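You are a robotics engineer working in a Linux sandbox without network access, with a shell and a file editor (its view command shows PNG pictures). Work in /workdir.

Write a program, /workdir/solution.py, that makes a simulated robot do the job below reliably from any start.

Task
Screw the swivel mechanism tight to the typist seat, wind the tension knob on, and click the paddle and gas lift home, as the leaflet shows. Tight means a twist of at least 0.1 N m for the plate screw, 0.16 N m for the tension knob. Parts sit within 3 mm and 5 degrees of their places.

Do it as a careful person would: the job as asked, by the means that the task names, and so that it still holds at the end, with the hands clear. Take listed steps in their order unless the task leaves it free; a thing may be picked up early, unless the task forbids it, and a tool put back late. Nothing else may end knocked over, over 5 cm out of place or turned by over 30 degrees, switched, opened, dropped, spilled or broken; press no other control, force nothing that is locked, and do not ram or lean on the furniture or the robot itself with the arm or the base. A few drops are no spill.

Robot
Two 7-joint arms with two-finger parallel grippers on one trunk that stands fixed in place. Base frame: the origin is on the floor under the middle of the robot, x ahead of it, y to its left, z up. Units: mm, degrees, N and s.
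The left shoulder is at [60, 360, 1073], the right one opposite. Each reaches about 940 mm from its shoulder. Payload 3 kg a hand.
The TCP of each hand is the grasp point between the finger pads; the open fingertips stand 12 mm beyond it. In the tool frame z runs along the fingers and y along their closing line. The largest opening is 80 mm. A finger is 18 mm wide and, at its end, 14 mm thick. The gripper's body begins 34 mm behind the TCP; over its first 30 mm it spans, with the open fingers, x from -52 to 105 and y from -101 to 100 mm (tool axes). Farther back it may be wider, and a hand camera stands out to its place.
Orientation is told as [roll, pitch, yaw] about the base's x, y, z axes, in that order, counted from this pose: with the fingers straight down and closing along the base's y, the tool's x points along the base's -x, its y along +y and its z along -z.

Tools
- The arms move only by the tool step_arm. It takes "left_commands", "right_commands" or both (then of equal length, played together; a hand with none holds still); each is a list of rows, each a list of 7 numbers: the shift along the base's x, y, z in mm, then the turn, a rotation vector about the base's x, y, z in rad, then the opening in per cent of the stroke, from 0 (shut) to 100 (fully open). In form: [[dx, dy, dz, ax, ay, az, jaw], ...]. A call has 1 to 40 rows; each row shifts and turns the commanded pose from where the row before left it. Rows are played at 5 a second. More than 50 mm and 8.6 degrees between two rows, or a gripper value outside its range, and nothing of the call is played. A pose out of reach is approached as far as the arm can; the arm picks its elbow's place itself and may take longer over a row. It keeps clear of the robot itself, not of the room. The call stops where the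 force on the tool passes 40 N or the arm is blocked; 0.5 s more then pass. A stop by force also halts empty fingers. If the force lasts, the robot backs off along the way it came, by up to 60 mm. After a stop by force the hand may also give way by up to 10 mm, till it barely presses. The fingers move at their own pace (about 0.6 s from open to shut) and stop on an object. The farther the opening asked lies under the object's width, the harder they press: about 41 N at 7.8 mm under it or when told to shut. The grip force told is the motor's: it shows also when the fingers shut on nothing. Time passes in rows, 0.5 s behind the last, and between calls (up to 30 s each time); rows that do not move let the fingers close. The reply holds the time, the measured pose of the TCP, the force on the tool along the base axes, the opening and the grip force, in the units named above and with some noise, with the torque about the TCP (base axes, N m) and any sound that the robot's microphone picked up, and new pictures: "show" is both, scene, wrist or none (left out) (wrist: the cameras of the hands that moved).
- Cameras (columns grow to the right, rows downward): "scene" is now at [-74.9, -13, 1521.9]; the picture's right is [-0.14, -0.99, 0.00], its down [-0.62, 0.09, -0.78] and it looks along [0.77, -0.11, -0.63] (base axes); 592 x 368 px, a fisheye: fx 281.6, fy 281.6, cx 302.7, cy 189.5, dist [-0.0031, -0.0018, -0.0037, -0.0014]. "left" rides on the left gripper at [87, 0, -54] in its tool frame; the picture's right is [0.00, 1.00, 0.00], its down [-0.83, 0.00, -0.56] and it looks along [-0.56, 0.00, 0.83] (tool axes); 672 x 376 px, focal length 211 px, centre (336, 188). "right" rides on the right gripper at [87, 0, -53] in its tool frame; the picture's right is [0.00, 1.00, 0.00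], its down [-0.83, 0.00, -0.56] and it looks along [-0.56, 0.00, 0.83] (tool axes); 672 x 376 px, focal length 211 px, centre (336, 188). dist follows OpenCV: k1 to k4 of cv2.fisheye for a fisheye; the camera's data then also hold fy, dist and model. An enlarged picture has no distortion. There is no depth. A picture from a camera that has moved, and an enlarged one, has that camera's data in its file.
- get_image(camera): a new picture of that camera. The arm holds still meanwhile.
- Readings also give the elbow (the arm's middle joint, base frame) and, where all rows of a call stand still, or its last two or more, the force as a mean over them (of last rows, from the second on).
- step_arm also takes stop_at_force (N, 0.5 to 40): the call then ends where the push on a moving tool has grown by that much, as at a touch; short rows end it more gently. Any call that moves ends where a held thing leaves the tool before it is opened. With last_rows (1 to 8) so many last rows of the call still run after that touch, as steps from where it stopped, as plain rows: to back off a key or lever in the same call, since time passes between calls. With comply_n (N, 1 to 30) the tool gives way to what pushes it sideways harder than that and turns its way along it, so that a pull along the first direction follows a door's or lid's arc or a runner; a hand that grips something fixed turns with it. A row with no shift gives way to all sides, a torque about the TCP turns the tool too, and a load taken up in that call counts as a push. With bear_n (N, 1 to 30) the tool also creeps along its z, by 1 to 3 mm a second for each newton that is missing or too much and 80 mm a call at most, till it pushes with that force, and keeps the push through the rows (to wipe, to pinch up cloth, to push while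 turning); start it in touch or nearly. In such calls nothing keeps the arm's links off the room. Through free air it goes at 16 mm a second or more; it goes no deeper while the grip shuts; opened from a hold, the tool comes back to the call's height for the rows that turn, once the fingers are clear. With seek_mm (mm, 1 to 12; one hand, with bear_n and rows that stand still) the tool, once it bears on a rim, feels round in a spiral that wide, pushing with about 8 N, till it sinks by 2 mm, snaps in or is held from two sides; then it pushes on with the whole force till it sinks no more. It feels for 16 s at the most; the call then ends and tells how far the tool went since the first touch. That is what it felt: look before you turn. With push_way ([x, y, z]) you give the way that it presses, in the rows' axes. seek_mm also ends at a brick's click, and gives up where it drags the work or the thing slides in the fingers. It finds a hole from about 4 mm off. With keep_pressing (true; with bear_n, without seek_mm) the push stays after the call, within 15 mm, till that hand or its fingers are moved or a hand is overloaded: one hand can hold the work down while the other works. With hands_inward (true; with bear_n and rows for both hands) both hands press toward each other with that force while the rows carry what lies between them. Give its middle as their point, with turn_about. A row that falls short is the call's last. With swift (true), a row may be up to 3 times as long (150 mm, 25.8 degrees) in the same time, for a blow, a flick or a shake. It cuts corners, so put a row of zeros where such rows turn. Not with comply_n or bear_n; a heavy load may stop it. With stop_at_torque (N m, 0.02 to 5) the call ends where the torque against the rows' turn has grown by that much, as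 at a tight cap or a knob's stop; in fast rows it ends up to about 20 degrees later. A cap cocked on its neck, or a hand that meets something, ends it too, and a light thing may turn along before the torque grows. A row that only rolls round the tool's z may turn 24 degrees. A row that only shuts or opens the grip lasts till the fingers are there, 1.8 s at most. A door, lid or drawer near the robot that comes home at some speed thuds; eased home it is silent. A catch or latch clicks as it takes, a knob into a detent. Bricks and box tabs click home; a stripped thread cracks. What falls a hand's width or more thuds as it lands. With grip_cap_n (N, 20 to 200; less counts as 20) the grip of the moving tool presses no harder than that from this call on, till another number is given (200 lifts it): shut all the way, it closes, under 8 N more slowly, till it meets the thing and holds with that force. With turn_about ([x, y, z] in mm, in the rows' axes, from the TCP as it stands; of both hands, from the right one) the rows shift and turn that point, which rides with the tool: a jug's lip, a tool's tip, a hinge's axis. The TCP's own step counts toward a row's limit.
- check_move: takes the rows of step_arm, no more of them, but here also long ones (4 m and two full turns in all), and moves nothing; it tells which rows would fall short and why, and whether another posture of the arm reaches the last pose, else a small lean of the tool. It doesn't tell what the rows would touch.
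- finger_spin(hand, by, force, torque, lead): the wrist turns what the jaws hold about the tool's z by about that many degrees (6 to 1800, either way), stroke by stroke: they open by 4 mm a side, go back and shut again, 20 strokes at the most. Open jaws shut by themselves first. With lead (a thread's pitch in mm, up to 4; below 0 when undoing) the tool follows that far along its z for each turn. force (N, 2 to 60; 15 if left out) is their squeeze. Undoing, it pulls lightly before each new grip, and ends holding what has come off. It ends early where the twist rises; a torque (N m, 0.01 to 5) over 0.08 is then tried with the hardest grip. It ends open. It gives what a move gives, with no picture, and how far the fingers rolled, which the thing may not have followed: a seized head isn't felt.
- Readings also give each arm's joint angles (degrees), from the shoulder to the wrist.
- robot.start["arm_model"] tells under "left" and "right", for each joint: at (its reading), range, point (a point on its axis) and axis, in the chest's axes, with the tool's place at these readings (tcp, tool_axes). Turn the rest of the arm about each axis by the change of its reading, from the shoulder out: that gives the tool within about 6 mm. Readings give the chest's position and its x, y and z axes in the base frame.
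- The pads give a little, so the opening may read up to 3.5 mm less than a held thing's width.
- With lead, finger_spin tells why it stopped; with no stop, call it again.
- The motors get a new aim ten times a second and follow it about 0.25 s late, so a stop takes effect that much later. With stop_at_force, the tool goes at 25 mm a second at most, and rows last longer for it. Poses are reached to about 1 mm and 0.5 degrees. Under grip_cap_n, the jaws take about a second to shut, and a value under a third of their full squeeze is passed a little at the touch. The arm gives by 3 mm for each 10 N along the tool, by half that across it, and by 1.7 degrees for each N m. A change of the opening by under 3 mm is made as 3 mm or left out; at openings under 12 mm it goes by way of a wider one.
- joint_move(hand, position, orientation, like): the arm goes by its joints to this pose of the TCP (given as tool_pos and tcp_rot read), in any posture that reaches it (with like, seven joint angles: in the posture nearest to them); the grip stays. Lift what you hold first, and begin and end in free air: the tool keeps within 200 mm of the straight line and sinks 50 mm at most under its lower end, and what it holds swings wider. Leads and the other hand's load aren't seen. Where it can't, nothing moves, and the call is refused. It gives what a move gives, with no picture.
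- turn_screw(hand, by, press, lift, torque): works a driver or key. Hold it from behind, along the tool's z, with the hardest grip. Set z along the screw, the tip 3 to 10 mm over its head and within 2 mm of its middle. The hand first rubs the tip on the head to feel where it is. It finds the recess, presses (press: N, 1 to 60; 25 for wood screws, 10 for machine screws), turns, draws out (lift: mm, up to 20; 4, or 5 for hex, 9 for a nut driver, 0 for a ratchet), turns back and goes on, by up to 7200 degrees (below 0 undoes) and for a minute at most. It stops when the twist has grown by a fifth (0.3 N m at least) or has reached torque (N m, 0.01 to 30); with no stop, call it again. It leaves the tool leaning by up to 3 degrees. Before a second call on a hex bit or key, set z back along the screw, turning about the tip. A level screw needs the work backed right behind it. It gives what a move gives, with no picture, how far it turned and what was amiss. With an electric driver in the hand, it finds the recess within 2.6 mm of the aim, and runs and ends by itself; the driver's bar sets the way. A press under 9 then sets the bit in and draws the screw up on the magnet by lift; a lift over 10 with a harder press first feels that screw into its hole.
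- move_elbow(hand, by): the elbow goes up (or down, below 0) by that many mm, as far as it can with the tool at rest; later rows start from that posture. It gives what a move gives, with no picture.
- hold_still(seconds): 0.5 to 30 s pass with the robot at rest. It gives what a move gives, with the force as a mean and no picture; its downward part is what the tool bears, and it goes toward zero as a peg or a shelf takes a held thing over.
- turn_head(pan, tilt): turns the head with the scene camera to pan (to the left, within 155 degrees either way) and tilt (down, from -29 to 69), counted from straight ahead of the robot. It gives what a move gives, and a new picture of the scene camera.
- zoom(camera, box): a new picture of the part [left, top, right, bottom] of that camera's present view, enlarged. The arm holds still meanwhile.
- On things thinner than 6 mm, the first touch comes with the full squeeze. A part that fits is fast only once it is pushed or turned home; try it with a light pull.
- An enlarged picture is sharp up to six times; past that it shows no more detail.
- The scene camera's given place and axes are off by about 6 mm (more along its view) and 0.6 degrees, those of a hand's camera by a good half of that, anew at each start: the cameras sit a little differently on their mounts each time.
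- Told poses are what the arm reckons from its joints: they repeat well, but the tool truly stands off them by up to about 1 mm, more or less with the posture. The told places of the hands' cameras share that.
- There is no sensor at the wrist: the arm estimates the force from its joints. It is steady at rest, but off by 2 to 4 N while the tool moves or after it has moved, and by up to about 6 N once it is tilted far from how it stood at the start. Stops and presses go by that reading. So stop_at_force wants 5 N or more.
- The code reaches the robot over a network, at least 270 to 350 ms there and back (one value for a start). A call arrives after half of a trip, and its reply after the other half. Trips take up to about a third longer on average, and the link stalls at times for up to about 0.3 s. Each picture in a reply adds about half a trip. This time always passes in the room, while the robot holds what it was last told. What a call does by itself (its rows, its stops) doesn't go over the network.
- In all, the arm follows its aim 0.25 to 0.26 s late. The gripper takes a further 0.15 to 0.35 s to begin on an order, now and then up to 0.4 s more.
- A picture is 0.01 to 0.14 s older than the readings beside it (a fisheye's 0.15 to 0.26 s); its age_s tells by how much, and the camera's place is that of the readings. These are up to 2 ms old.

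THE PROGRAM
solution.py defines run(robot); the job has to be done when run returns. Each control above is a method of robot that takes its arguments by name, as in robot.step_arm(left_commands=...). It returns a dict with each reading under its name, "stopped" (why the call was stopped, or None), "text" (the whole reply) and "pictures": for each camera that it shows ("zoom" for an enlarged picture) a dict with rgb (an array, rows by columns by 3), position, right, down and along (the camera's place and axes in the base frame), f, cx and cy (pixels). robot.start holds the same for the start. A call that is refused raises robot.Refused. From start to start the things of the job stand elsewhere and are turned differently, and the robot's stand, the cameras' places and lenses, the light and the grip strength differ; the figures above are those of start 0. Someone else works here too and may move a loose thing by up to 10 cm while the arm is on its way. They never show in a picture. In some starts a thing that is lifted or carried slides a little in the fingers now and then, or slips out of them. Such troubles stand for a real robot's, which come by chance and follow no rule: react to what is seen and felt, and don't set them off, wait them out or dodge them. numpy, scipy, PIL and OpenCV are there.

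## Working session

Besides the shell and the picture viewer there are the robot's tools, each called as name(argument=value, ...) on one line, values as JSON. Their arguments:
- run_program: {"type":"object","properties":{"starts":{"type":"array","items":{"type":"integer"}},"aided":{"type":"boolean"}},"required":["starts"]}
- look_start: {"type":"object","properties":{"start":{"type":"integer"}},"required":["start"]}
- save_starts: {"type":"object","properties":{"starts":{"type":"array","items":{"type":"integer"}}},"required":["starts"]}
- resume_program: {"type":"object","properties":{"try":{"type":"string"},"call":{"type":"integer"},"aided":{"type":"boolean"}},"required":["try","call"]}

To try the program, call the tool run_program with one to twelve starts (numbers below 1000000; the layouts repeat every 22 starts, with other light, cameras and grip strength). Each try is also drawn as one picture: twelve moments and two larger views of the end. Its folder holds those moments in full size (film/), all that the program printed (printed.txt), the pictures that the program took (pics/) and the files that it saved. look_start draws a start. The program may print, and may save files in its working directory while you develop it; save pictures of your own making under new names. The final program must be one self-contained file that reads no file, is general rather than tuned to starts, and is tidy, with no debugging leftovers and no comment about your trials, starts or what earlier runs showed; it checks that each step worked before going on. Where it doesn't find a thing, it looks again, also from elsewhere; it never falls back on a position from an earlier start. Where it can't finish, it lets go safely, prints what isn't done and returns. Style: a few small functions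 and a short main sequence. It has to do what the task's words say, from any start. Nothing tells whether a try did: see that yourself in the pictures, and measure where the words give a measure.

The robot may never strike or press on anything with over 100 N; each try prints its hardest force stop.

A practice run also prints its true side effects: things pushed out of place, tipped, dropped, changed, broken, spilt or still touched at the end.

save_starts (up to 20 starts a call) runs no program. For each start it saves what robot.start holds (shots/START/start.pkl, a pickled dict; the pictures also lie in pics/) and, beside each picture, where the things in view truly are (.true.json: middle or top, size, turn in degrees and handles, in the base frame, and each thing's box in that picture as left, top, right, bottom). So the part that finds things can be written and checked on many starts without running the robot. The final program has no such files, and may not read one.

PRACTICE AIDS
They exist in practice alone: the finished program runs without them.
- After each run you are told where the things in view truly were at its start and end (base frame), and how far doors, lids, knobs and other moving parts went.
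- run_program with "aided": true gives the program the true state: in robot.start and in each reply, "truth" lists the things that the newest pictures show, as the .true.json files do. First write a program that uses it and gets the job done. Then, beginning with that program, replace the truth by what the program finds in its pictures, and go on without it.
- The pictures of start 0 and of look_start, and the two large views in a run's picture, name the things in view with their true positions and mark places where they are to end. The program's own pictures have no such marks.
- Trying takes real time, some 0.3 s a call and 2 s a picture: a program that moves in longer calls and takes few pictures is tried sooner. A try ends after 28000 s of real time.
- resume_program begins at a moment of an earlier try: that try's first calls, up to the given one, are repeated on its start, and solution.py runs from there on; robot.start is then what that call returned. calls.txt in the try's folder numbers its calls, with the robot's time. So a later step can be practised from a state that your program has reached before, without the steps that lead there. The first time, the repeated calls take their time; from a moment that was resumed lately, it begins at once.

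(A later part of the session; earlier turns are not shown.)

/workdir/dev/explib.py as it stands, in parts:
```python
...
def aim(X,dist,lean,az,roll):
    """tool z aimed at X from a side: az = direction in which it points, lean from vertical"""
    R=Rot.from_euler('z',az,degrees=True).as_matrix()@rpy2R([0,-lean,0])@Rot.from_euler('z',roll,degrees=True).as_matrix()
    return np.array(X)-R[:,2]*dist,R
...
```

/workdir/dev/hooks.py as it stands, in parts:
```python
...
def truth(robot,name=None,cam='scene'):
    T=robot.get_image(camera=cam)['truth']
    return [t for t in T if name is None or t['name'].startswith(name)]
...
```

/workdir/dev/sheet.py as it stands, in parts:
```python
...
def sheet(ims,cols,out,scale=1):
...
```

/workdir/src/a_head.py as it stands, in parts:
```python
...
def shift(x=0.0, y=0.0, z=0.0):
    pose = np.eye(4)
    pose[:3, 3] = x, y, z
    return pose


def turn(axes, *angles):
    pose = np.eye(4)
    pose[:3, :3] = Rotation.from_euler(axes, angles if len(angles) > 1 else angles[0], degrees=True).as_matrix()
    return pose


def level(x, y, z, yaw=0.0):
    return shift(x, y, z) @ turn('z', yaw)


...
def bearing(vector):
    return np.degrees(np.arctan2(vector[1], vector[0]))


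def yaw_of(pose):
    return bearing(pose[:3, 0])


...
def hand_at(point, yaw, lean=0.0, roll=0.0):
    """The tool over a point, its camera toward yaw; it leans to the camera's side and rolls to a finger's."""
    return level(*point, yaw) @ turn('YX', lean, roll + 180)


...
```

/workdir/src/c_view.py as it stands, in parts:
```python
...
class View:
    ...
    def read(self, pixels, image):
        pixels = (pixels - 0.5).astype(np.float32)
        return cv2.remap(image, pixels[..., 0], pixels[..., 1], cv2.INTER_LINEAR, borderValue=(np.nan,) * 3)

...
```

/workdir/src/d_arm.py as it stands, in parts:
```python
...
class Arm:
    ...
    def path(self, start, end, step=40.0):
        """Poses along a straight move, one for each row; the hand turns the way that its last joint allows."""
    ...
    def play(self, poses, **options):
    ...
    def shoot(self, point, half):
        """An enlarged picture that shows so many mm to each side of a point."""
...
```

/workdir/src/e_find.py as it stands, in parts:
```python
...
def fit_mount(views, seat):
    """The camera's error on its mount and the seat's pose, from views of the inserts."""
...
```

```bash
cd /workdir; cat src/d_arm.py src/e_find.py dev/hooks.py dev/off.py dev/t1.py dev/grid.py
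```

```text
# ---------------------------------------------------------------- the arms

CAMERA = np.array([[0, -0.829, -0.559, 87], [1, 0, 0, 0], [0, -0.559, 0.829, -54], [0, 0, 0, 1]])
STROKE = 80.0


class Arm:
    """One arm with its gripper and its camera."""

    def __init__(self, robot, side, readings):
        self.robot, self.side, self.readings = robot, side, readings
        self.sign = 1 if side == 'left' else -1
        self.shoulder = np.add(readings['chest position'], readings['arm_model'][side]['point'][0])
        self.mount, self.opening, self.aim = np.eye(4), min(self.width, STROKE), self.pose

    @property
    def pose(self):
        return shift(*self.readings[self.side + '_tool_pos']) @ turn('xyz', *self.readings[self.side + '_tcp_rot']) \
            @ turn('y', 180)

    @property
    def width(self):
        return self.readings[self.side + '_gripper_width']

    @property
    def force(self):
        return np.array(self.readings[self.side + '_contact_force'])

    def call(self, control, **arguments):
        reply = getattr(self.robot, control)(**arguments)
        self.readings.update(reply)
        return reply

    def use(self, control, **arguments):
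        """A control that moves this hand by itself."""
        reply = self.call(control, hand=self.side, **arguments)
        self.aim = self.pose
        return reply

    def stretch(self, pose):
        """How far the wrist is from the shoulder at least."""
        offset = apply(pose, [0, 0, -207]) - self.shoulder
        along = offset @ pose[:3, 2]
        return np.hypot(along, length(offset - along * pose[:3, 2]) - 88)

    def split(self, pose):
        """The tool's lean as a rotation vector, and its yaw as counted within the range of the last joint."""
        swing = Rotation.align_vectors([pose[:3, 2]], [[0, 0, -1]])[0]
        middle = bearing(at(pose) - self.shoulder) + 135 * self.sign
        return swing.as_rotvec(), middle + wrap(bearing(swing.inv().apply(pose[:3, 0])) - middle)

    def path(self, start, end, step=40.0):
        """Poses along a straight move, one for each row; the hand turns the way that its last joint allows."""
        (lean0, yaw0), (lean1, yaw1) = self.split(start), self.split(end)
        if abs(wrap(yaw1 - yaw0)) < 15:
            yaw1 = yaw0 + wrap(yaw1 - yaw0)
        angle = abs(yaw1 - yaw0) + np.degrees(length(lean1 - lean0))
        count = int(np.ceil(max(length(at(end) - at(start)) / step, angle / min(8, step), 1e-3)))
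        return [nudge(np.r_[at(start) + s * (at(end) - at(start)), np.degrees(lean0 + s * (lean1 - lean0))])
                @ hand_at((0, 0, 0), yaw0 + s * (yaw1 - yaw0)) for s in np.arange(1, count + 1) / count]

    def rows(self, poses):
        poses = [self.aim] + list(poses)
        return [[*map(float, at(b) - at(a)), *map(float, Rotation.from_matrix(b[:3, :3] @ a[:3, :3].T).as_rotvec()),
                 float(self.opening / STROKE * 100)] for a, b in zip(poses, poses[1:])]

    def arrived(self, goal, reply):
        """Keep track of the commanded pose; after a stop or a push it is the measured one."""
        near = not reply['stopped'] and length(at(self.pose) - at(goal)) < 1.2
        self.aim = shift(*0.25 * (at(self.pose) - at(goal))) @ goal if near else self.pose

    def play(self, poses, **options):
        for first in range(0, len(poses), 40):
            part = poses[first:first + 40]
            reply = self.call('step_arm', **{self.side + '_commands': self.rows(part)}, **options)
            self.arrived(part[-1], reply)
            if reply['stopped']:
                break
        return reply

    def move(self, *goals, step=40.0):
        poses = [pose for a, b in zip((self.aim,) + goals, goals) for pose in self.path(a, b, step)]
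        stopped = self.play(poses)['stopped']
        if stopped or length(at(self.pose) - at(goals[-1])) > 8:
            raise Trouble(f'the {self.side} hand did not get where it should: {stopped or "out of reach"}')

    def settle(self, goal, within=0.3):
        """Come down on a pose until the readings show the tool over it."""
        for _ in range(6):
            self.move(shift(z=2) @ goal, goal, step=3)
            if length((at(self.pose) - at(goal))[:2]) <= within:
                break

    def feel(self, goal, force=6, step=1.0):
        """Move slowly; tells whether something was touched on the way."""
        return bool(self.play(self.path(self.aim, goal, step), stop_at_force=force)['stopped'])

    def grip(self, opening, **options):
        self.opening = opening
        self.play([self.aim] * 5, **options)
        return self.width

    def shoot(self, point, half):
        """An enlarged picture that shows so many mm to each side of a point."""
        seen = apply(inverse(self.pose @ CAMERA @ self.mount), point)
        size = np.array([336.0, 188.0])
        reach = size * np.clip(211 * half / max(seen[2], 1) / size[1], 1 / 6, 1)
        middle = np.clip(size + 211 * seen[:2] / max(seen[2], 1), reach, 2 * size - reach)
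        reply = self.robot.zoom(camera=self.side, box=[*map(float, middle - reach), *map(float, middle + reach)])
        return View(reply['pictures']['zoom'], self.mount)


# ---------------------------------------------------------------- finding things

def inserts_in(view, seat, window=5.0):
    """The seat's brass inserts that the view shows, by their number."""
    gold, found = view.gold(), {}
    for k, guess in enumerate(apply(seat, HOLES)):
        image, grid = view.plan(gold, guess, window + 13, 0.5)
        if not np.isnan(image).any():
            spots = round_spots(image, 0.5, (4.5, 7.5), (9, 12))[26:-26, 26:-26]
            centre = fit_circle(view, gold, grid[26:-26, 26:-26].reshape(-1, 3)[spots.argmax()], 8, 2)
            if centre is not None:
                found[k] = centre
    return found


def fit_mount(views, seat):
    """The camera's error on its mount and the seat's pose, from views of the inserts."""
    sights = [(view, k, view.project(centre)) for view in views for k, centre in inserts_in(view, seat, 12).items()]

    def misses(x):
        for view in views:
            view.pose = view.told @ nudge(x[:6])
        holes = apply(seat @ level(*x[6:]), HOLES)
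        return np.concatenate([(view.project(holes[k]) - pixel) * length(holes[k] - at(view.pose)) / view.f
                               for view, k, pixel in sights])
    if len(sights) < 10:
        raise Trouble('too few of the inserts were seen')
    fit = least_squares(misses, np.zeros(10), loss='cauchy', f_scale=0.3)
    return nudge(fit.x[:6]), seat @ level(*fit.x[6:]), np.median(abs(fit.fun))


def screw_in(view, near, reach):
    """The best match for a screw that lies on the level of near, and how well it fits."""
    warmth = view.warmth()
    image, grid = view.plan(warmth, view.cast(near + [0, 0, 5], near[2]), reach + 20, 0.4)
    scores, yaws = match_shape(view, image, grid, SCREW, SCREW_LYING, range(0, 360, 10), 2.5)
    scores[length(grid - grid.mean((0, 1))) > reach] = -np.inf
    x, y, _ = view.cast(grid.reshape(-1, 3)[scores.argmax()], near[2] + SCREW_LYING[2, 3])

    def place(x):
        return level(x[0], x[1], near[2], x[2]) @ SCREW_LYING
    x, share = fit_outline([(view, warmth)], SCREW, place, (x, y, yaws.flat[scores.argmax()]), (1.5, 1, 0.8))
    return place(x), scores.max(), share


# ======== dev hooks
import pickle, os
from PIL import Image
np.set_printoptions(precision=2, suppress=True, linewidth=200)
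LOG=[]
def keep(view,name,**extra):
    LOG.append(dict(name=name,rgb=view.rgb.astype(np.uint8),f=view.f,centre=view.centre,told=view.told,pose=view.pose,**extra))
    pickle.dump(LOG,open('log.pkl','wb'))
    return view
def draw(view,name,pieces=None,pose=None,marks=()):
    im=view.rgb.astype(np.uint8).copy()
    if pieces is not None:
        for u in view.project(apply(pose,outline(view,pieces,pose,5)[0])): cv2.circle(im,(int(u[0]),int(u[1])),0,(255,0,255),-1)
    for m in marks:
        u=view.project(m); cv2.drawMarker(im,(int(u[0]),int(u[1])),(0,255,0),cv2.MARKER_CROSS,9)
    n=len([f for f in os.listdir('.') if f.startswith('d') and f.endswith('.png')])
    Image.fromarray(im).save(f'd{n:02d}_{name}.png')
def truth(robot,name=None,cam='scene'):
    T=robot.get_image(camera=cam)['truth']
    return [t for t in T if name is None or t['name'].startswith(name)]
def tell(robot,name,cam='scene'):
    print('TRUTH',name,[(t['centre'],t.get('yaw'),t.get('tilt')) for t in truth(robot,name,cam)])
def brief(r):
    print('  >',' | '.join(l for l in r['text'].split('\n') if not l.startswith(('left_','right_','chest','head','clock','left joints','right joints','stops so')))[:600])
def show(a,tag=''):
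    r=a.readings; h=a.side
    print(tag,r['clock'],r[h+'_tool_pos'],r[h+'_tcp_rot'],'F',r[h+'_contact_force'],'w',a.width,r[h+'_gripper_force'],'q',[int(q) for q in r[h+'_joint angles']])
# offline helpers: loads the sources
import sys,glob,pickle; sys.path.insert(0,'/workdir/dev')
for f in sorted(glob.glob('/workdir/src/*.py')): exec(compile(open(f).read(),f,'exec'))
from sheet import sheet
np.set_printoptions(precision=2, suppress=True, linewidth=200)
def unlog(e):
    v=View.__new__(View); v.rgb=e['rgb'].astype(np.float32); v.f=e['f']; v.centre=e['centre']; v.told=e['told']; v.pose=e['pose']; return v
def overlay(view,pieces,pose,crop=None,size=200,img=None):
    im=(view.rgb if img is None else np.dstack([img]*3) if img.ndim==2 else img).clip(0,255).astype(np.uint8)
    u=view.project(apply(pose,outline(view,pieces,pose,3)[0]))
    if crop:
        c=view.project(at(pose)); s=size/(2*crop*view.f/length(at(pose)-at(view.pose)))
        im=cv2.warpAffine(im,np.array([[s,0,size/2-s*(c[0]-.5)],[0,s,size/2-s*(c[1]-.5)]]),(size,size),flags=cv2.INTER_CUBIC); u=(u-c)*s+size/2+.5
    else: im=im.copy()
    for p in u: cv2.circle(im,(int(p[0]),int(p[1])),0,(255,0,255),-1)
    return im
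exec(open('dev/off.py').read())
crops=[]
for run in ('012_start0','012_start8','012_start9','009_start1','009_start2'):
    S=pickle.load(open(f'runs/{run}/shots.pkl','rb'))
    T=[t for s in S for t in s['truth'] if t['name']=='typist seat'][0]
    for h in ('left','right'):
        m,seat,e=fit_mount([View(s['pic']) for s in S if s['name']=='seat' and s['hand']==h],level(*T['centre'][:2],795,T['yaw']))
        print(run,h,at(m),Rotation.from_matrix(m[:3,:3]).as_rotvec(degrees=True),at(seat),yaw_of(seat).round(2),e.round(3))
    for p in {tuple(t['centre']) for s in S for t in s['truth'] if t['name']=='plate screw'}:
        p=np.array(p); p[2]=740
        V=[View(s['pic'],m) for s in S if s['name'] in('right','strip')]
        V=[v for v in V if not np.isnan(v.plan(v.light(),p,15,1)[0]).any()]
        if not V: continue
        v=min(V,key=lambda v:length(at(v.pose)[:2]-p[:2]))
        pose,sc,sh=screw_in(v,p,15)
        print('    ',apply(pose,[0,0,-5])-p,round(float(sc),3),round(sh,2))
        crops+=[overlay(v,SCREW,pose,16,160),overlay(v,SCREW,pose,16,160,v.warmth()*300)]
sheet(crops,10,'my/a.png')
import sys
from PIL import Image, ImageDraw
out,cols=sys.argv[1],int(sys.argv[2]); fs=sys.argv[3:]
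ims=[Image.open(f).convert('RGB') for f in fs]
w=max(i.width for i in ims); h=max(i.height for i in ims)
rows=-(-len(ims)//cols)
g=Image.new('RGB',(w*cols,h*rows))
for k,(i,f) in enumerate(zip(ims,fs)):
    g.paste(i,(k%cols*w,k//cols*h)); ImageDraw.Draw(g).text((k%cols*w+3,k//cols*h+2),'/'.join(f.split('/')[-2:]),fill=(255,0,255))
g.save(out)
```

```bash
cd /workdir; ls shots/0 shots/0/pics runs/012_start0 runs/012_start0/pics pics | head -80; cat dev/e9.py; cat dev/e6.py; cat dev/explib.py
```

```text
pics:

runs/012_start0:
calls.txt
film
film.png
pics
printed.txt
shots.pkl
solution.py

runs/012_start0/pics:
000_left.json
000_left.png
000_right.json
000_right.png
000_scene.json
000_scene.png
001_scene.json
001_scene.png
003_scene.json
003_scene.png
004_zoom.json
004_zoom.png
005_zoom.json
005_zoom.png
006_zoom.json
006_zoom.png
007_zoom.json
007_zoom.png
010_zoom.json
010_zoom.png
012_zoom.json
012_zoom.png
015_zoom.json
015_zoom.png
017_zoom.json
017_zoom.png
020_zoom.json
020_zoom.png
022_zoom.json
022_zoom.png
025_zoom.json
025_zoom.png
029_zoom.json
029_zoom.png
032_zoom.json
032_zoom.png
035_zoom.json
035_zoom.png
037_zoom.json
037_zoom.png
040_zoom.json
040_zoom.png
042_zoom.json
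042_zoom.png
043_zoom.json
043_zoom.png
046_zoom.json
046_zoom.png
047_zoom.json
047_zoom.png
049_zoom.json
049_zoom.png
050_zoom.json
050_zoom.png

shots/0:
pics
start.pkl

shots/0/pics:
000_left.json
000_left.png
000_left.true.json
000_right.json
000_right.png
000_right.true.json
000_scene.json
000_scene.png
def down_view(X,height,yaw,lean=34):
    R=rpy2R([0,lean,yaw]); cam=np.array(X,float)+[0,0,height]
    return cam-R@[87,0,-54],R
def run(robot):
    b=Bot(robot)
    T=b.truth()
    c=np.array([t for t in T if t['name']=='typist seat'][0]['centre'])+[0,0,28]
    d=np.array([t for t in T if t['name']=='electric cross screwdriver'][0]['centre'])
    home={'left':[350,450,1150],'right':[350,-450,1150]}
    go2(b,home['left'],None,home['right'],None)
    r=b.call('turn_head',pan=0,tilt=42)
    SHOTS.append(dict(name='head',hand='scene',pic=r['pictures']['scene'],truth=r.get('truth')))
    for box in ([170,100,440,290],[150,120,290,260],[240,120,380,260],[330,120,470,260]):
        r=robot.zoom(camera='scene',box=box)
        SHOTS.append(dict(name='headzoom',hand='scene',pic=r['pictures']['zoom'],truth=r.get('truth')))
    for h in ('left','right'):
        S=np.array([60,360 if h=='left' else -360])
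        az=np.degrees(np.arctan2(c[1]-S[1],c[0]-S[0]))
        for lean,daz,roll,dist in ((20,0,0,170),(20,0,80,170),(20,0,-80,170),(35,-40,-50,170),(35,40,50,170)):
            p,R=aim(c,dist,lean,az+daz,roll)
            b.go(h,p,R)
            shot(b,h,c,210,'seat')
        if h=='left':
            spots=[(640,c[1]+300),(800,c[1]+300)]
        else:
            spots=[(d[0]-230,d[1]+200),(d[0]-220,d[1]-50),(d[0]-110,d[1]-50)]
        for x,y in spots:
            p,R=down_view([x,y,740],330,0,15)
            print(round(reach(h,p,R)),end=' ')
            b.go(h,p,R)
            if h=='left':
                shot(b,h,[x+30,y,740],330,'left')
            else:
                for dx,dy in ((-50,0),(50,0)): shot(b,h,[x+dx,y+dy,740],170,'right')
        b.go(h,home[h],rpy2R([0,0,0]))
def run(robot):
    b=Bot(robot)
    T=b.truth()
    c=np.array([t for t in T if t['name']=='typist seat'][0]['centre'])+[0,0,28]
    m=np.array([t for t in T if t['name']=='swivel mechanism'][0]['centre'])
    d=np.array([t for t in T if t['name']=='electric cross screwdriver'][0]['centre'])
    home={'left':[450,360,1100],'right':[450,-360,1100]}
    go2(b,home['left'],None,home['right'],None)
    for h in ('left','right'):
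        S=np.array([60,360 if h=='left' else -360])
        az=np.degrees(np.arctan2(c[1]-S[1],c[0]-S[0]))
        for lean,daz,roll,dist in ((25,0,0,170),(25,0,70,170),(25,0,-70,170),(40,-35,-40,170),(40,35,40,170),(15,0,0,110)):
            p,R=aim(c,dist,lean,az+daz,roll)
            print(reach(h,p,R),end=' ')
            b.go(h,p,R); b.show(h)
            shot(b,h,c,210,'seat')
        p,R=b.pose(h)
        shot(b,h,p+R@[0,0,3],60,'fingers')
        X=m if h=='left' else np.array([d[0]-185,d[1]-10,750])
        b.go(h,[600,X[1],1050],rpy2R([0,0,0]))
        for lean,daz,roll,dist in ((-20,0,0,150),(0,0,70,150),(0,0,-70,150),(20,0,0,150),(0,0,140,150),(0,0,-140,150)):
            if abs(roll)>100 and (roll>0)==(h=='right'): continue
            p,R=aim(X,dist,lean,daz,roll)
            if abs(roll)>100: b.go(h,p,aim(X,dist,0,0,roll/2)[1])
            b.go(h,p,R); b.show(h)
            shot(b,h,X,220,'mech' if h=='left' else 'strip')
        b.go(h,home[h],aim(X,dist,0,0,70 if h=='left' else -70)[1]); b.go(h,home[h],rpy2R([0,0,0]))
import numpy as np
from scipy.spatial.transform import Rotation as Rot
from PIL import Image
DOWN=np.diag([-1.,1,-1])
def rpy2R(a): return Rot.from_euler('xyz',a,degrees=True).as_matrix()@DOWN
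def R2rpy(R): return Rot.from_matrix(R@DOWN).as_euler('xyz',degrees=True)
def proj(p,X):
    d=np.array(X,float)-p['position']
    z=d@p['along']
    return p['cx']+p['f']*(d@p['right'])/z, p['cy']+p['f']*(d@p['down'])/z
def reach(side,pos,R):
    S=np.array([60,360 if side=='left' else -360,1073.])
    d=np.array(pos)-207*R[:,2]-S
    a=d@R[:,2]; b=np.linalg.norm(d-a*R[:,2])-88
    return np.hypot(a,b)
class Bot:
    def __init__(s,robot):
        s.r=robot; s.st=dict(robot.start); s.jaw={'left':s.st['left_gripper_width']/.8,'right':s.st['right_gripper_width']/.8}
        s.jaw={k:min(100,v) for k,v in s.jaw.items()}
    def call(s,name,**k):
        r=getattr(s.r,name)(**k); s.st.update(r); return r
    def pose(s,h): return np.array(s.st[h+'_tool_pos']), rpy2R(s.st[h+'_tcp_rot'])
    def go(s,h,pos=None,R=None,jaw=None,step=40,**k):
        p0,R0=s.pose(h)
        pos=p0 if pos is None else np.array(pos,float); R=R0 if R is None else R
        if jaw is not None: s.jaw[h]=jaw
        d=pos-p0; w=Rot.from_matrix(R@R0.T).as_rotvec()
        n=int(max(1,np.ceil(np.linalg.norm(d)/step),np.ceil(np.linalg.norm(w)/.14)))
        rows=[[*(d/n),*(w/n),s.jaw[h]]]*n
        rows=[[float(v) for v in r] for r in rows]
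        while rows:
            r=s.call('step_arm',**{h+'_commands':rows[:40]},**k); rows=rows[40:]
            if r['stopped']: print('STOP',r['stopped']); break
        return r
    def show(s,h,tag=''):
        print(tag,s.st['clock'],s.st[h+'_tool_pos'],s.st[h+'_tcp_rot'],'F',s.st[h+'_contact_force'],'T',s.st[h+'_torque'],'w',s.st[h+'_gripper_width'],s.st[h+'_gripper_force'],'q',s.st[h+'_joint angles'])
    def lookpose(s,X,dist,rpy):
        R=rpy2R(rpy); along=R@np.array([-.56,0,.83])
        return np.array(X)-along*dist-R@np.array([87,0,-54]),R
    def zoom(s,h,X,w,name,rot=True):
        p,R=s.pose(h)
        cam=dict(position=p+R@[87,0,-54],right=R@[0,1,0],down=R@[-.83,0,-.56],along=R@[-.56,0,.83],f=211,cx=336,cy=188)
        u,v=proj(cam,X); hh=w*211/((np.array(X)-cam['position'])@cam['along'])/2
        hv=hh; hh=hh*672/376
        u=np.clip(u,hh,672-hh); v=np.clip(v,hv,376-hv)
        r=s.r.zoom(camera=h,box=[float(x) for x in (u-hh,v-hv,u+hh,v+hv)])
        a=r['pictures']['zoom']['rgb']
        Image.fromarray(a[::-1,::-1] if rot else a).save(name+'.png')
        return r['pictures']['zoom']
    def truth(s,name=None,cam='scene'):
        r=s.r.get_image(camera=cam)
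        out=[t for t in r['truth'] if name is None or t['name'].startswith(name)]
        if name: print('TRUTH',[(t['name'][:10],t['centre'],t.get('yaw'),t.get('tilt')) for t in out])
        return out
    def rows(s,h,rows,**k):
        r=s.call('step_arm',**{h+'_commands':[[float(v) for v in x] for x in rows]},**k)
        s.jaw[h]=rows[-1][6]
        return r
def brief(r):
    print(' | '.join(l for l in r['text'].split('\n') if not l.startswith(('left','right','chest','head','clock'))), '| stopped:',r['stopped'])
def go2(b,pl,Rl,pr,Rr,jl=None,jr=None,step=40,**k):
    D={}
    for h,p,R,j in (('left',pl,Rl,jl),('right',pr,Rr,jr)):
        p0,R0=b.pose(h)
        if j is not None: b.jaw[h]=j
        D[h]=(np.array(p)-p0, Rot.from_matrix((R if R is not None else R0)@R0.T).as_rotvec())
    n=int(max(max(1,np.ceil(np.linalg.norm(d)/step),np.ceil(np.linalg.norm(w)/.14)) for d,w in D.values()))
    r=b.call('step_arm',**{h+'_commands':[[float(v) for v in (*(d/n),*(w/n),b.jaw[h])]]*n for h,(d,w) in D.items()},**k)
    if r['stopped']: print('STOP',r['stopped'])
    return r
import pickle
SHOTS=[]
def aim(X,dist,lean,az,roll):
    """tool z aimed at X from a side: az = direction in which it points, lean from vertical"""
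    R=Rot.from_euler('z',az,degrees=True).as_matrix()@rpy2R([0,-lean,0])@Rot.from_euler('z',roll,degrees=True).as_matrix()
    return np.array(X)-R[:,2]*dist,R
def shot(b,h,X,w,name):
    p,R=b.pose(h)
    cam=dict(position=p+R@[87,0,-54],right=R@[0,1,0],down=R@[-.83,0,-.56],along=R@[-.56,0,.83],f=211,cx=336,cy=188)
    u,v=proj(cam,X); hv=min(188,w*211/((np.array(X)-cam['position'])@cam['along'])/2); hh=hv*672/376
    u=np.clip(u,hh,672-hh); v=np.clip(v,hv,376-hv)
    r=b.r.zoom(camera=h,box=[float(x) for x in (u-hh,v-hv,u+hh,v+hv)])
    SHOTS.append(dict(name=name,hand=h,pic=r['pictures']['zoom'],tcp=p,R=R,q=b.st[h+'_joint angles'],w=b.st[h+'_gripper_width'],truth=r.get('truth')))
    pickle.dump(SHOTS,open('shots.pkl','wb'))
    return r['pictures']['zoom']
```

View /workdir/my/scenes.png

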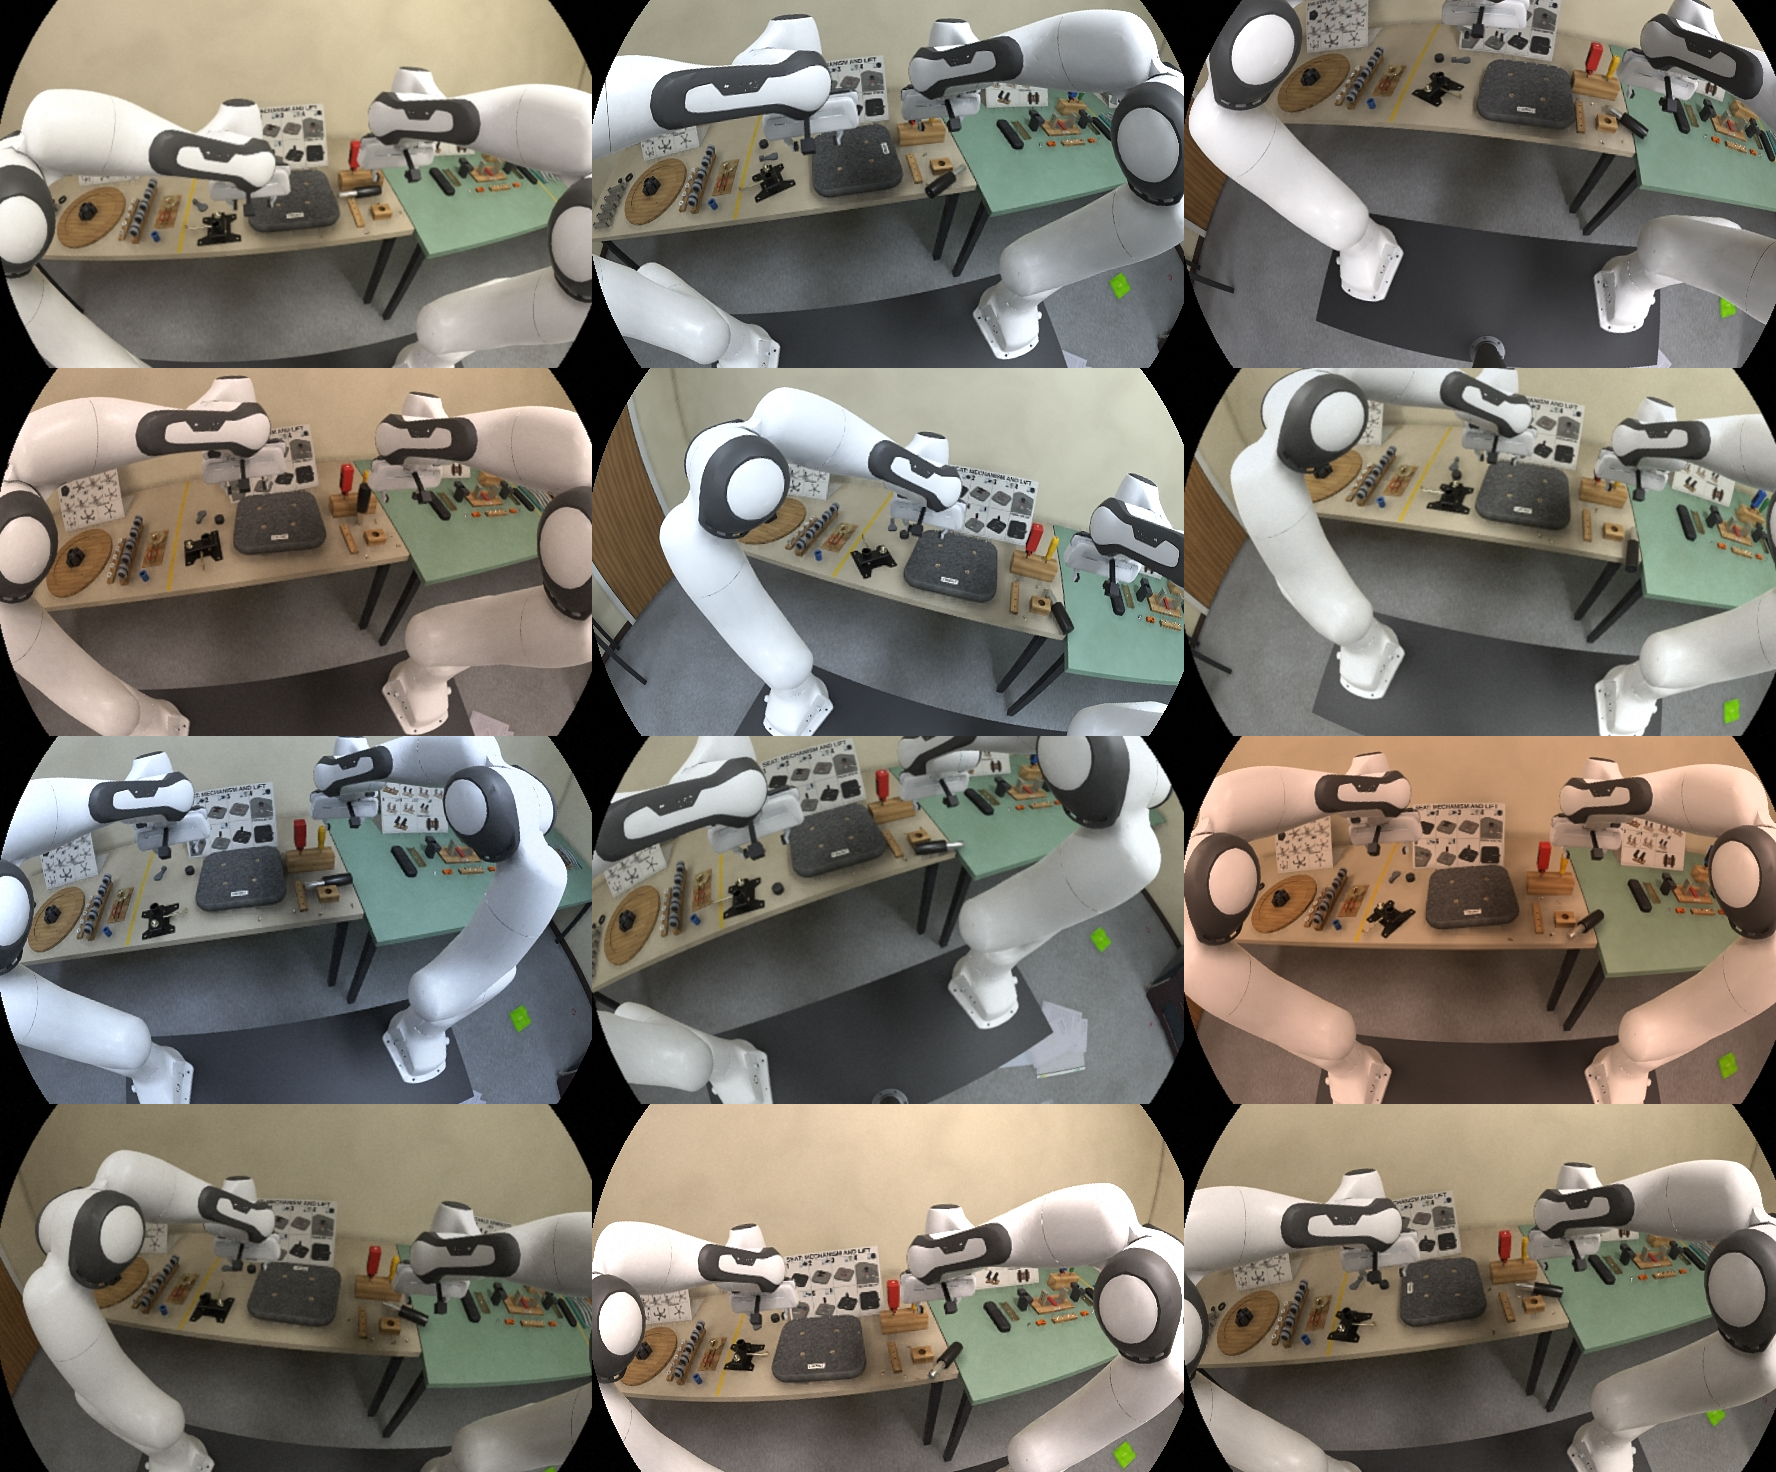

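```bash
cd /workdir; python3 - <<'E'
exec(open('dev/off.py').read())
S=pickle.load(open('runs/012_start0/shots.pkl','rb'))
print([(i,s['name'],s['hand']) for i,s in enumerate(S)])
ims=[s['pic']['rgb'] for s in S if s['name']=='right']+[s['pic']['rgb'] for s in S if s['name']=='left']
sheet(ims,2,'my/a.png')
for t in S[0]['truth']: print(t)
E
cat dev/sheet.py; cat runs/012_start0/calls.txt | head -20
```

```text
[(0, 'head', 'scene'), (1, 'headzoom', 'scene'), (2, 'headzoom', 'scene'), (3, 'headzoom', 'scene'), (4, 'headzoom', 'scene'), (5, 'seat', 'left'), (6, 'seat', 'left'), (7, 'seat', 'left'), (8, 'seat', 'left'), (9, 'seat', 'left'), (10, 'left', 'left'), (11, 'left', 'left'), (12, 'seat', 'right'), (13, 'seat', 'right'), (14, 'seat', 'right'), (15, 'seat', 'right'), (16, 'seat', 'right'), (17, 'right', 'right'), (18, 'right', 'right'), (19, 'right', 'right'), (20, 'right', 'right'), (21, 'right', 'right'), (22, 'right', 'right')]
{'name': 'typist seat', 'centre': [781.0, -90.0, 767.0], 'size': [349.0, 324.0, 55.0], 'yaw': -90.0, 'tilt': 0, 'foot_top_z': [740.0, 795.0]}
{'name': 'swivel mechanism', 'centre': [672.0, 225.0, 770.0], 'size': [216.0, 148.0, 60.0], 'yaw': 93.0, 'tilt': 0, 'foot_top_z': [740.0, 800.0]}
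{'name': 'plate screw', 'centre': [659.0, -526.0, 744.0], 'size': [11.0, 11.0, 18.0], 'yaw': -157.0, 'tilt': 77, 'foot_top_z': [737.0, 752.0]}
{'name': 'plate screw', 'centre': [725.0, -443.0, 744.0], 'size': [11.0, 11.0, 18.0], 'yaw': 134.0, 'tilt': 78, 'foot_top_z': [736.0, 753.0]}
{'name': 'plate screw', 'centre': [579.0, -351.0, 744.0], 'size': [11.0, 11.0, 18.0], 'yaw': -137.0, 'tilt': 78, 'foot_top_z': [736.0, 753.0]}
{'name': 'plate screw', 'centre': [584.0, -174.0, 744.0], 'size': [11.0, 11.0, 18.0], 'yaw': -163.0, 'tilt': 78, 'foot_top_z': [736.0, 753.0]}
{'name': 'tension knob', 'centre': [833.0, 153.0, 754.0], 'size': [40.0, 40.0, 29.0], 'yaw': 145.0, 'tilt': 0, 'foot_top_z': [740.0, 769.0]}
{'name': 'lever paddle', 'centre': [816.0, 296.0, 750.0], 'size': [83.0, 41.0, 20.0], 'yaw': -133.0, 'tilt': 0, 'foot_top_z': [740.0, 760.0]}
{'name': 'short gas lift', 'centre': [786.0, -383.0, 765.0], 'size': [50.0, 50.0, 195.0], 'yaw': 2.0, 'tilt': 91, 'foot_top_z': [731.0, 799.0]}
import sys,pickle,numpy as np,cv2
from PIL import Image
def sheet(ims,cols,out,scale=1):
    ims=[cv2.resize(np.ascontiguousarray(i),None,fx=scale,fy=scale,interpolation=cv2.INTER_AREA) if scale!=1 else i for i in ims]
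    h=max(i.shape[0] for i in ims); w=max(i.shape[1] for i in ims)
    g=np.zeros((h*-(-len(ims)//cols),w*cols,3),np.uint8)
    for k,i in enumerate(ims):
        if i.ndim==2: i=np.dstack([i]*3)
        g[k//cols*h:k//cols*h+i.shape[0],k%cols*w:k%cols*w+i.shape[1]]=np.clip(i,0,255)
    Image.fromarray(g).save(out)
1 0.2 s get_image
2 3.8 s step_arm
3 5.3 s turn_head
4 5.8 s zoom
5 6.3 s zoom
6 6.8 s zoom
7 7.3 s zoom
8 11.7 s step_arm
9 12.1 s zoom
10 15.1 s step_arm
11 15.5 s zoom
12 20.5 s step_arm
13 20.8 s zoom
14 24.5 s step_arm
15 24.8 s zoom
16 27.3 s step_arm
17 27.6 s zoom
18 30.3 s step_arm
19 30.6 s zoom
20 33.3 s step_arm
```

View /workdir/my/a.png

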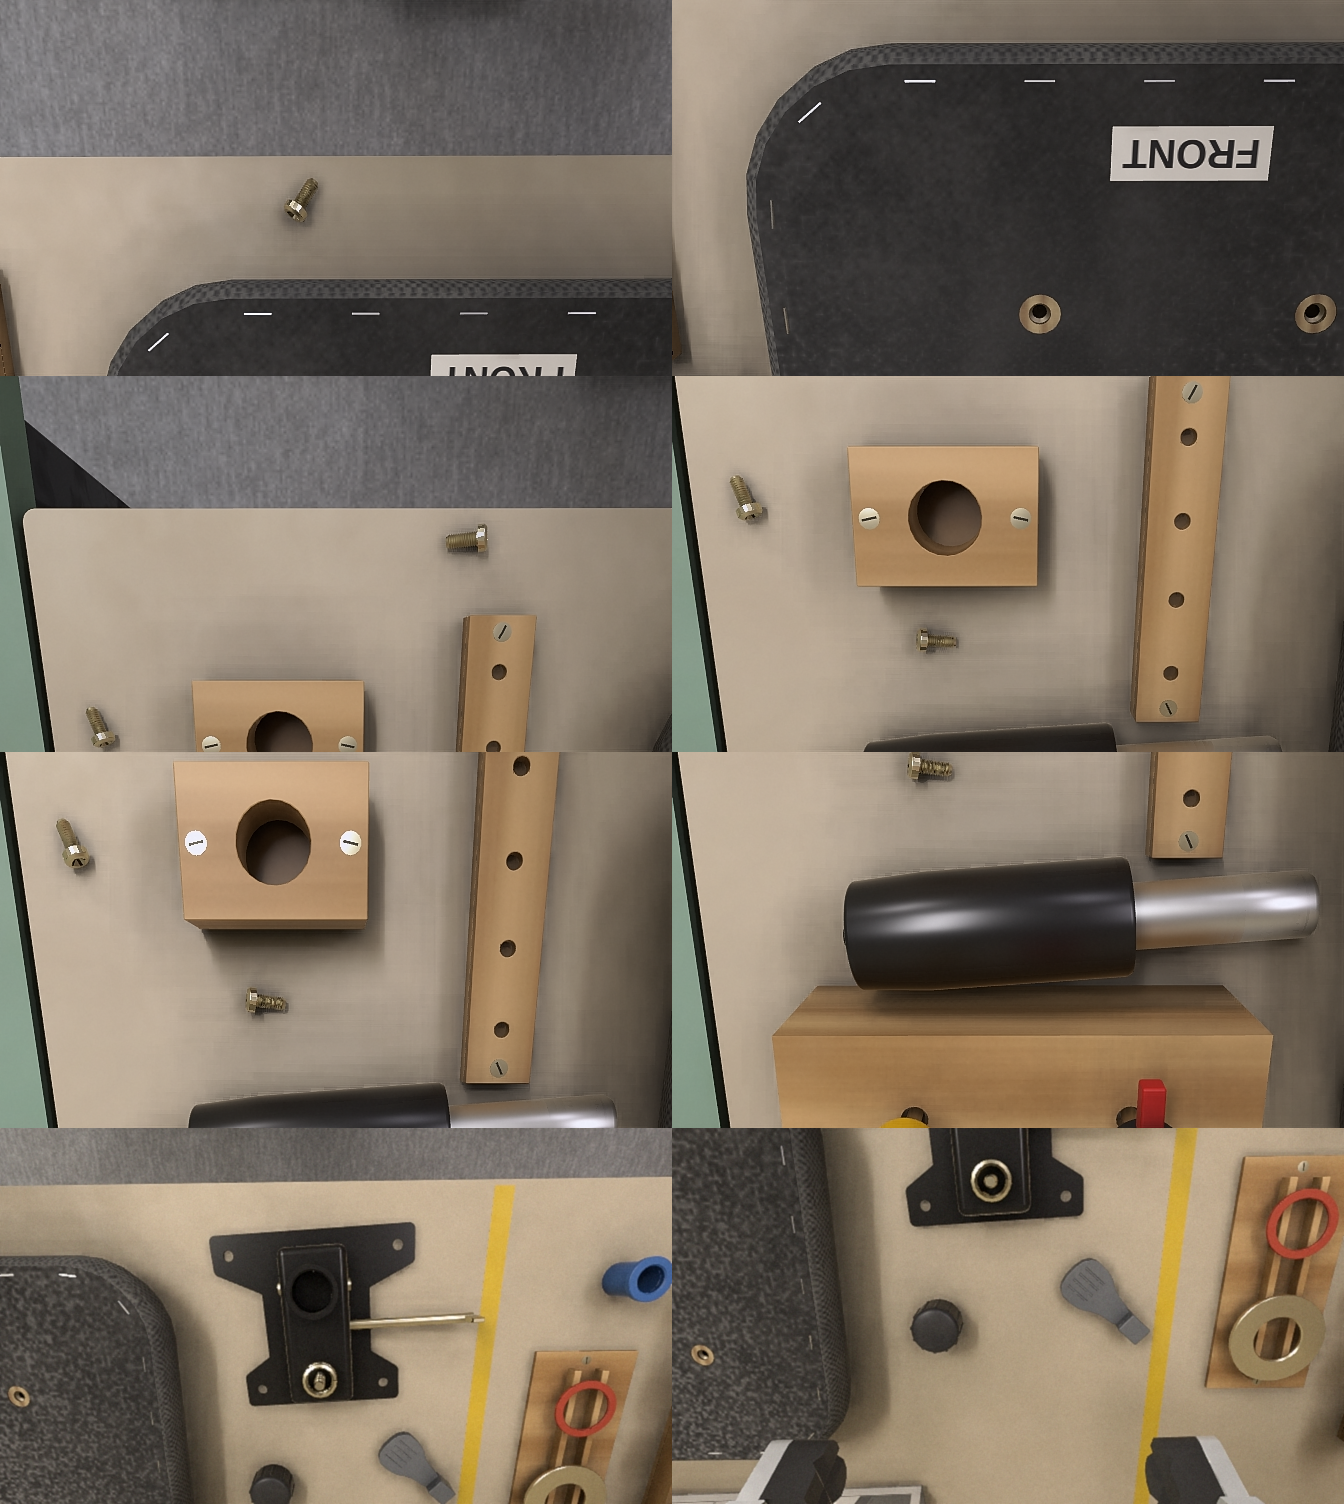

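```bash
cd /workdir; ls runs/002_start0 runs/003_start0 runs/004_start0 | head -60; cat dev/e1.py
```

```text
runs/002_start0:
calls.txt
film
film.png
pics
printed.txt
solution.py

runs/003_start0:
calls.txt
film
film.png
pics
printed.txt
solution.py

runs/004_start0:
calls.txt
film
film.png
knob1.png
knob2.png
leaf0.png
leaf1.png
leaf2.png
leaf3.png
mech0.png
mech1.png
mech2.png
pad1.png
pad2.png
pics
printed.txt
solution.py
def run(robot):
    b=Bot(robot)
    b.go('right',[462,-424,1100])
    b.go('left',[700,0,1000],rpy2R([0,-35,0])); b.show('left')
    b.go('left',[830,20,950],rpy2R([0,-35,-20])); b.show('left')
    k=0
    for dz in (55,-60):
        for dy in (100,-100):
            b.zoom('left',[1116+dz*.3,-84+dy,873+dz],130,f'leaf{k}'); k+=1
    b.go('left',[600,200,1000],rpy2R([0,0,0]))
    for name,X,w in (('mech',[672,225,770],200),('knob',[833,153,754],70),('pad',[816,296,750],100)):
        for j,(pitch,yaw) in enumerate(((30,0),(-20,0),(0,-60))):
            pos,R=b.lookpose(X,220,[0,pitch,yaw])
            print(name,j,pos,reach('left',pos,R))
            if reach('left',pos,R)>712: continue
            b.go('left',pos,R); b.show('left')
            b.zoom('left',X,w,f'{name}{j}')
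```

```bash
cd /workdir; python3 dev/grid.py my/a.png 2 runs/004_start0/leaf{0,1,2,3}.png
```

```text
(no output)
```

View /workdir/my/a.png

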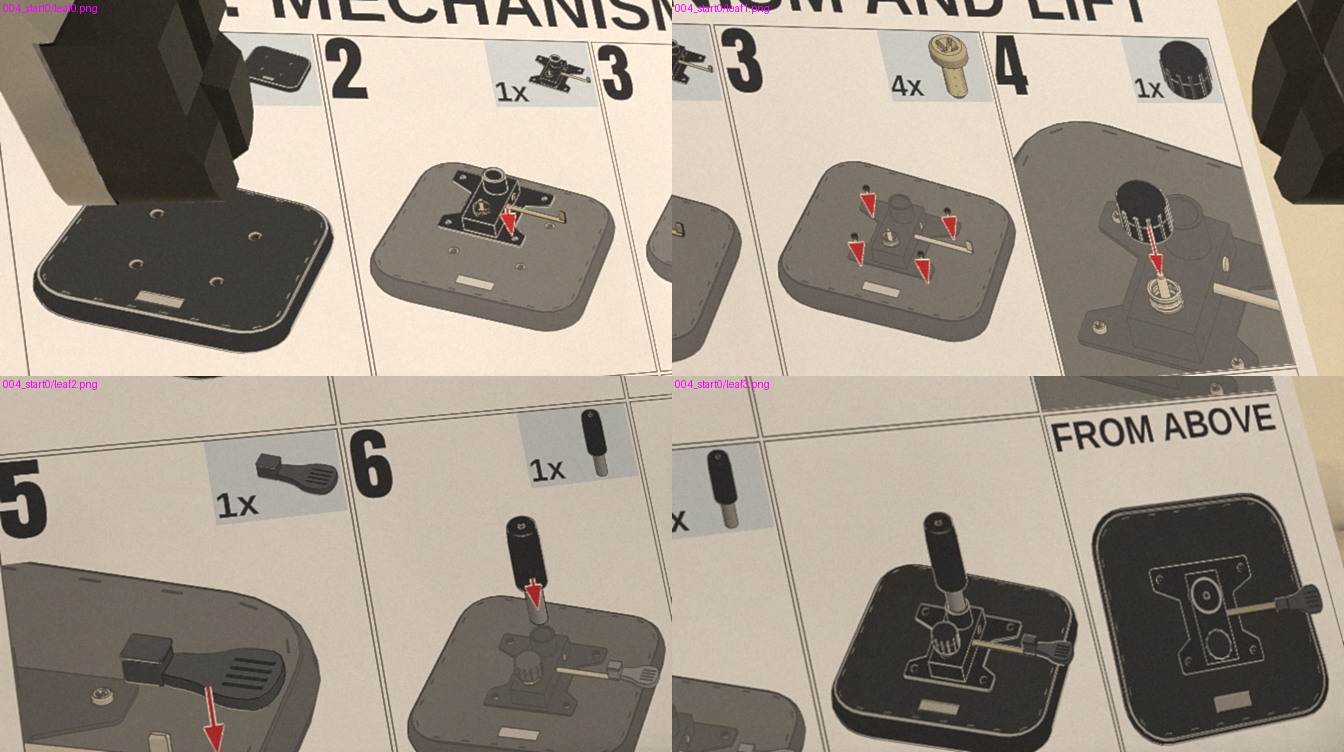

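```bash
cd /workdir; cat > dev/build.sh <<'E'
#!/bin/bash
# dev/build.sh experiment.py  -> solution.py for practice; without argument the plain program
cd /workdir
if [ -z "$1" ]; then cat src/*.py > solution.py; else cat src/*.py dev/hooks.py "$@" > solution.py; fi
python3 -m py_compile solution.py
E
chmod +x dev/build.sh
cat >> dev/hooks.py <<'E'
def true_pose(robot,name,z):
    t=truth(robot,name)[0]; return level(*t['centre'][:2],z,t['yaw'])
def aimed(point,distance,lean,azimuth,roll):
    """tool z aimed at a point; the camera on the upper side"""
    return level(*point,azimuth)@turn('y',-lean)@turn('z',roll)@turn('x',180)@shift(z=-distance)
def calib(arm,seat):
    az=bearing(at(seat)-arm.shoulder); views=[]
    for lean,daz,roll,dist in ((25,0,0,170),(25,0,70,170),(40,35,40,170),(25,0,-70,170),(40,-35,-40,170),(15,0,0,110)):
        p=aimed(at(seat),dist,lean,az+daz,roll)
        p=aimed(at(seat),dist,lean,az+daz,roll+180) if False else p
        arm.play(arm.path(arm.aim,p)); views.append(arm.shoot(at(seat),105))
    arm.mount,seat,e=fit_mount(views,seat)
    print('mount',arm.side,at(arm.mount),Rotation.from_matrix(arm.mount[:3,:3]).as_rotvec(degrees=True),at(seat),round(yaw_of(seat),2),round(e,3))
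    return seat
E
python3 - <<'E'
exec(open('dev/off.py').read())
exec(open('dev/hooks.py').read())
from explib import aim
print(aim([700,0,795],170,25,30,70))
print(aimed([700,0,795],170,25,30,70))
print(aimed([700,0,795],170,25,30,70+180))
print(hand_at([0,0,0],0,-30))
import pickle
S=pickle.load(open('shots/0/start.pkl','rb'))
print(S['arm_model']['right'])
E
```

```text
(array([637.78, -35.92, 949.07]), array([[-0.74,  0.57,  0.37],
       [ 0.66,  0.72,  0.21],
       [-0.14,  0.4 , -0.91]]))
[[ -0.2    0.91   0.37 637.78]
 [  0.97   0.13   0.21 -35.92]
 [  0.14   0.4   -0.91 949.07]
 [  0.     0.     0.     1.  ]]
[[  0.2   -0.91   0.37 637.78]
 [ -0.97  -0.13   0.21 -35.92]
 [ -0.14  -0.4   -0.91 949.07]
 [  0.     0.     0.     1.  ]]
[[ 0.87 -0.    0.5   0.  ]
 [ 0.   -1.   -0.    0.  ]
 [ 0.5   0.   -0.87  0.  ]
 [ 0.    0.    0.    1.  ]]
{'at': [-0.34, -26.69, 4.97, 141.31, 2.42, 65.19, 2.93], 'range': [[-164.0, 164.0], [-99.0, 99.0], [-164.0, 164.0], [6.0, 174.0], [-164.0, 164.0], [-33.0, 179.0], [-209.0, 119.0]], 'point': [[60.0, -360.0, 0.0], [60.0, -360.0, 0.0], [-81.9, -359.2, 282.3], [-8.5, -352.5, 319.2], [374.1, -328.4, 233.8], [374.1, -328.4, 233.8], [462.2, -323.7, 127.0]], 'axis': [[0.0, 0.0, 1.0], [0.0059, 1.0, 0.0], [-0.4492, 0.0027, 0.8934], [-0.0715, 0.9967, -0.0389], [0.9073, 0.0488, -0.4176], [-0.0539, 0.9985, -0.0006], [0.0023, -0.0004, -1.0]], 'slides': [False, False, False, False, False, False, False], 'tcp': [462.5, -323.7, 27.0], 'tool_axes': [[-1.0, -0.0028, -0.0023], [-0.0028, 1.0, -0.0004], [0.0023, -0.0004, -1.0]]}
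```

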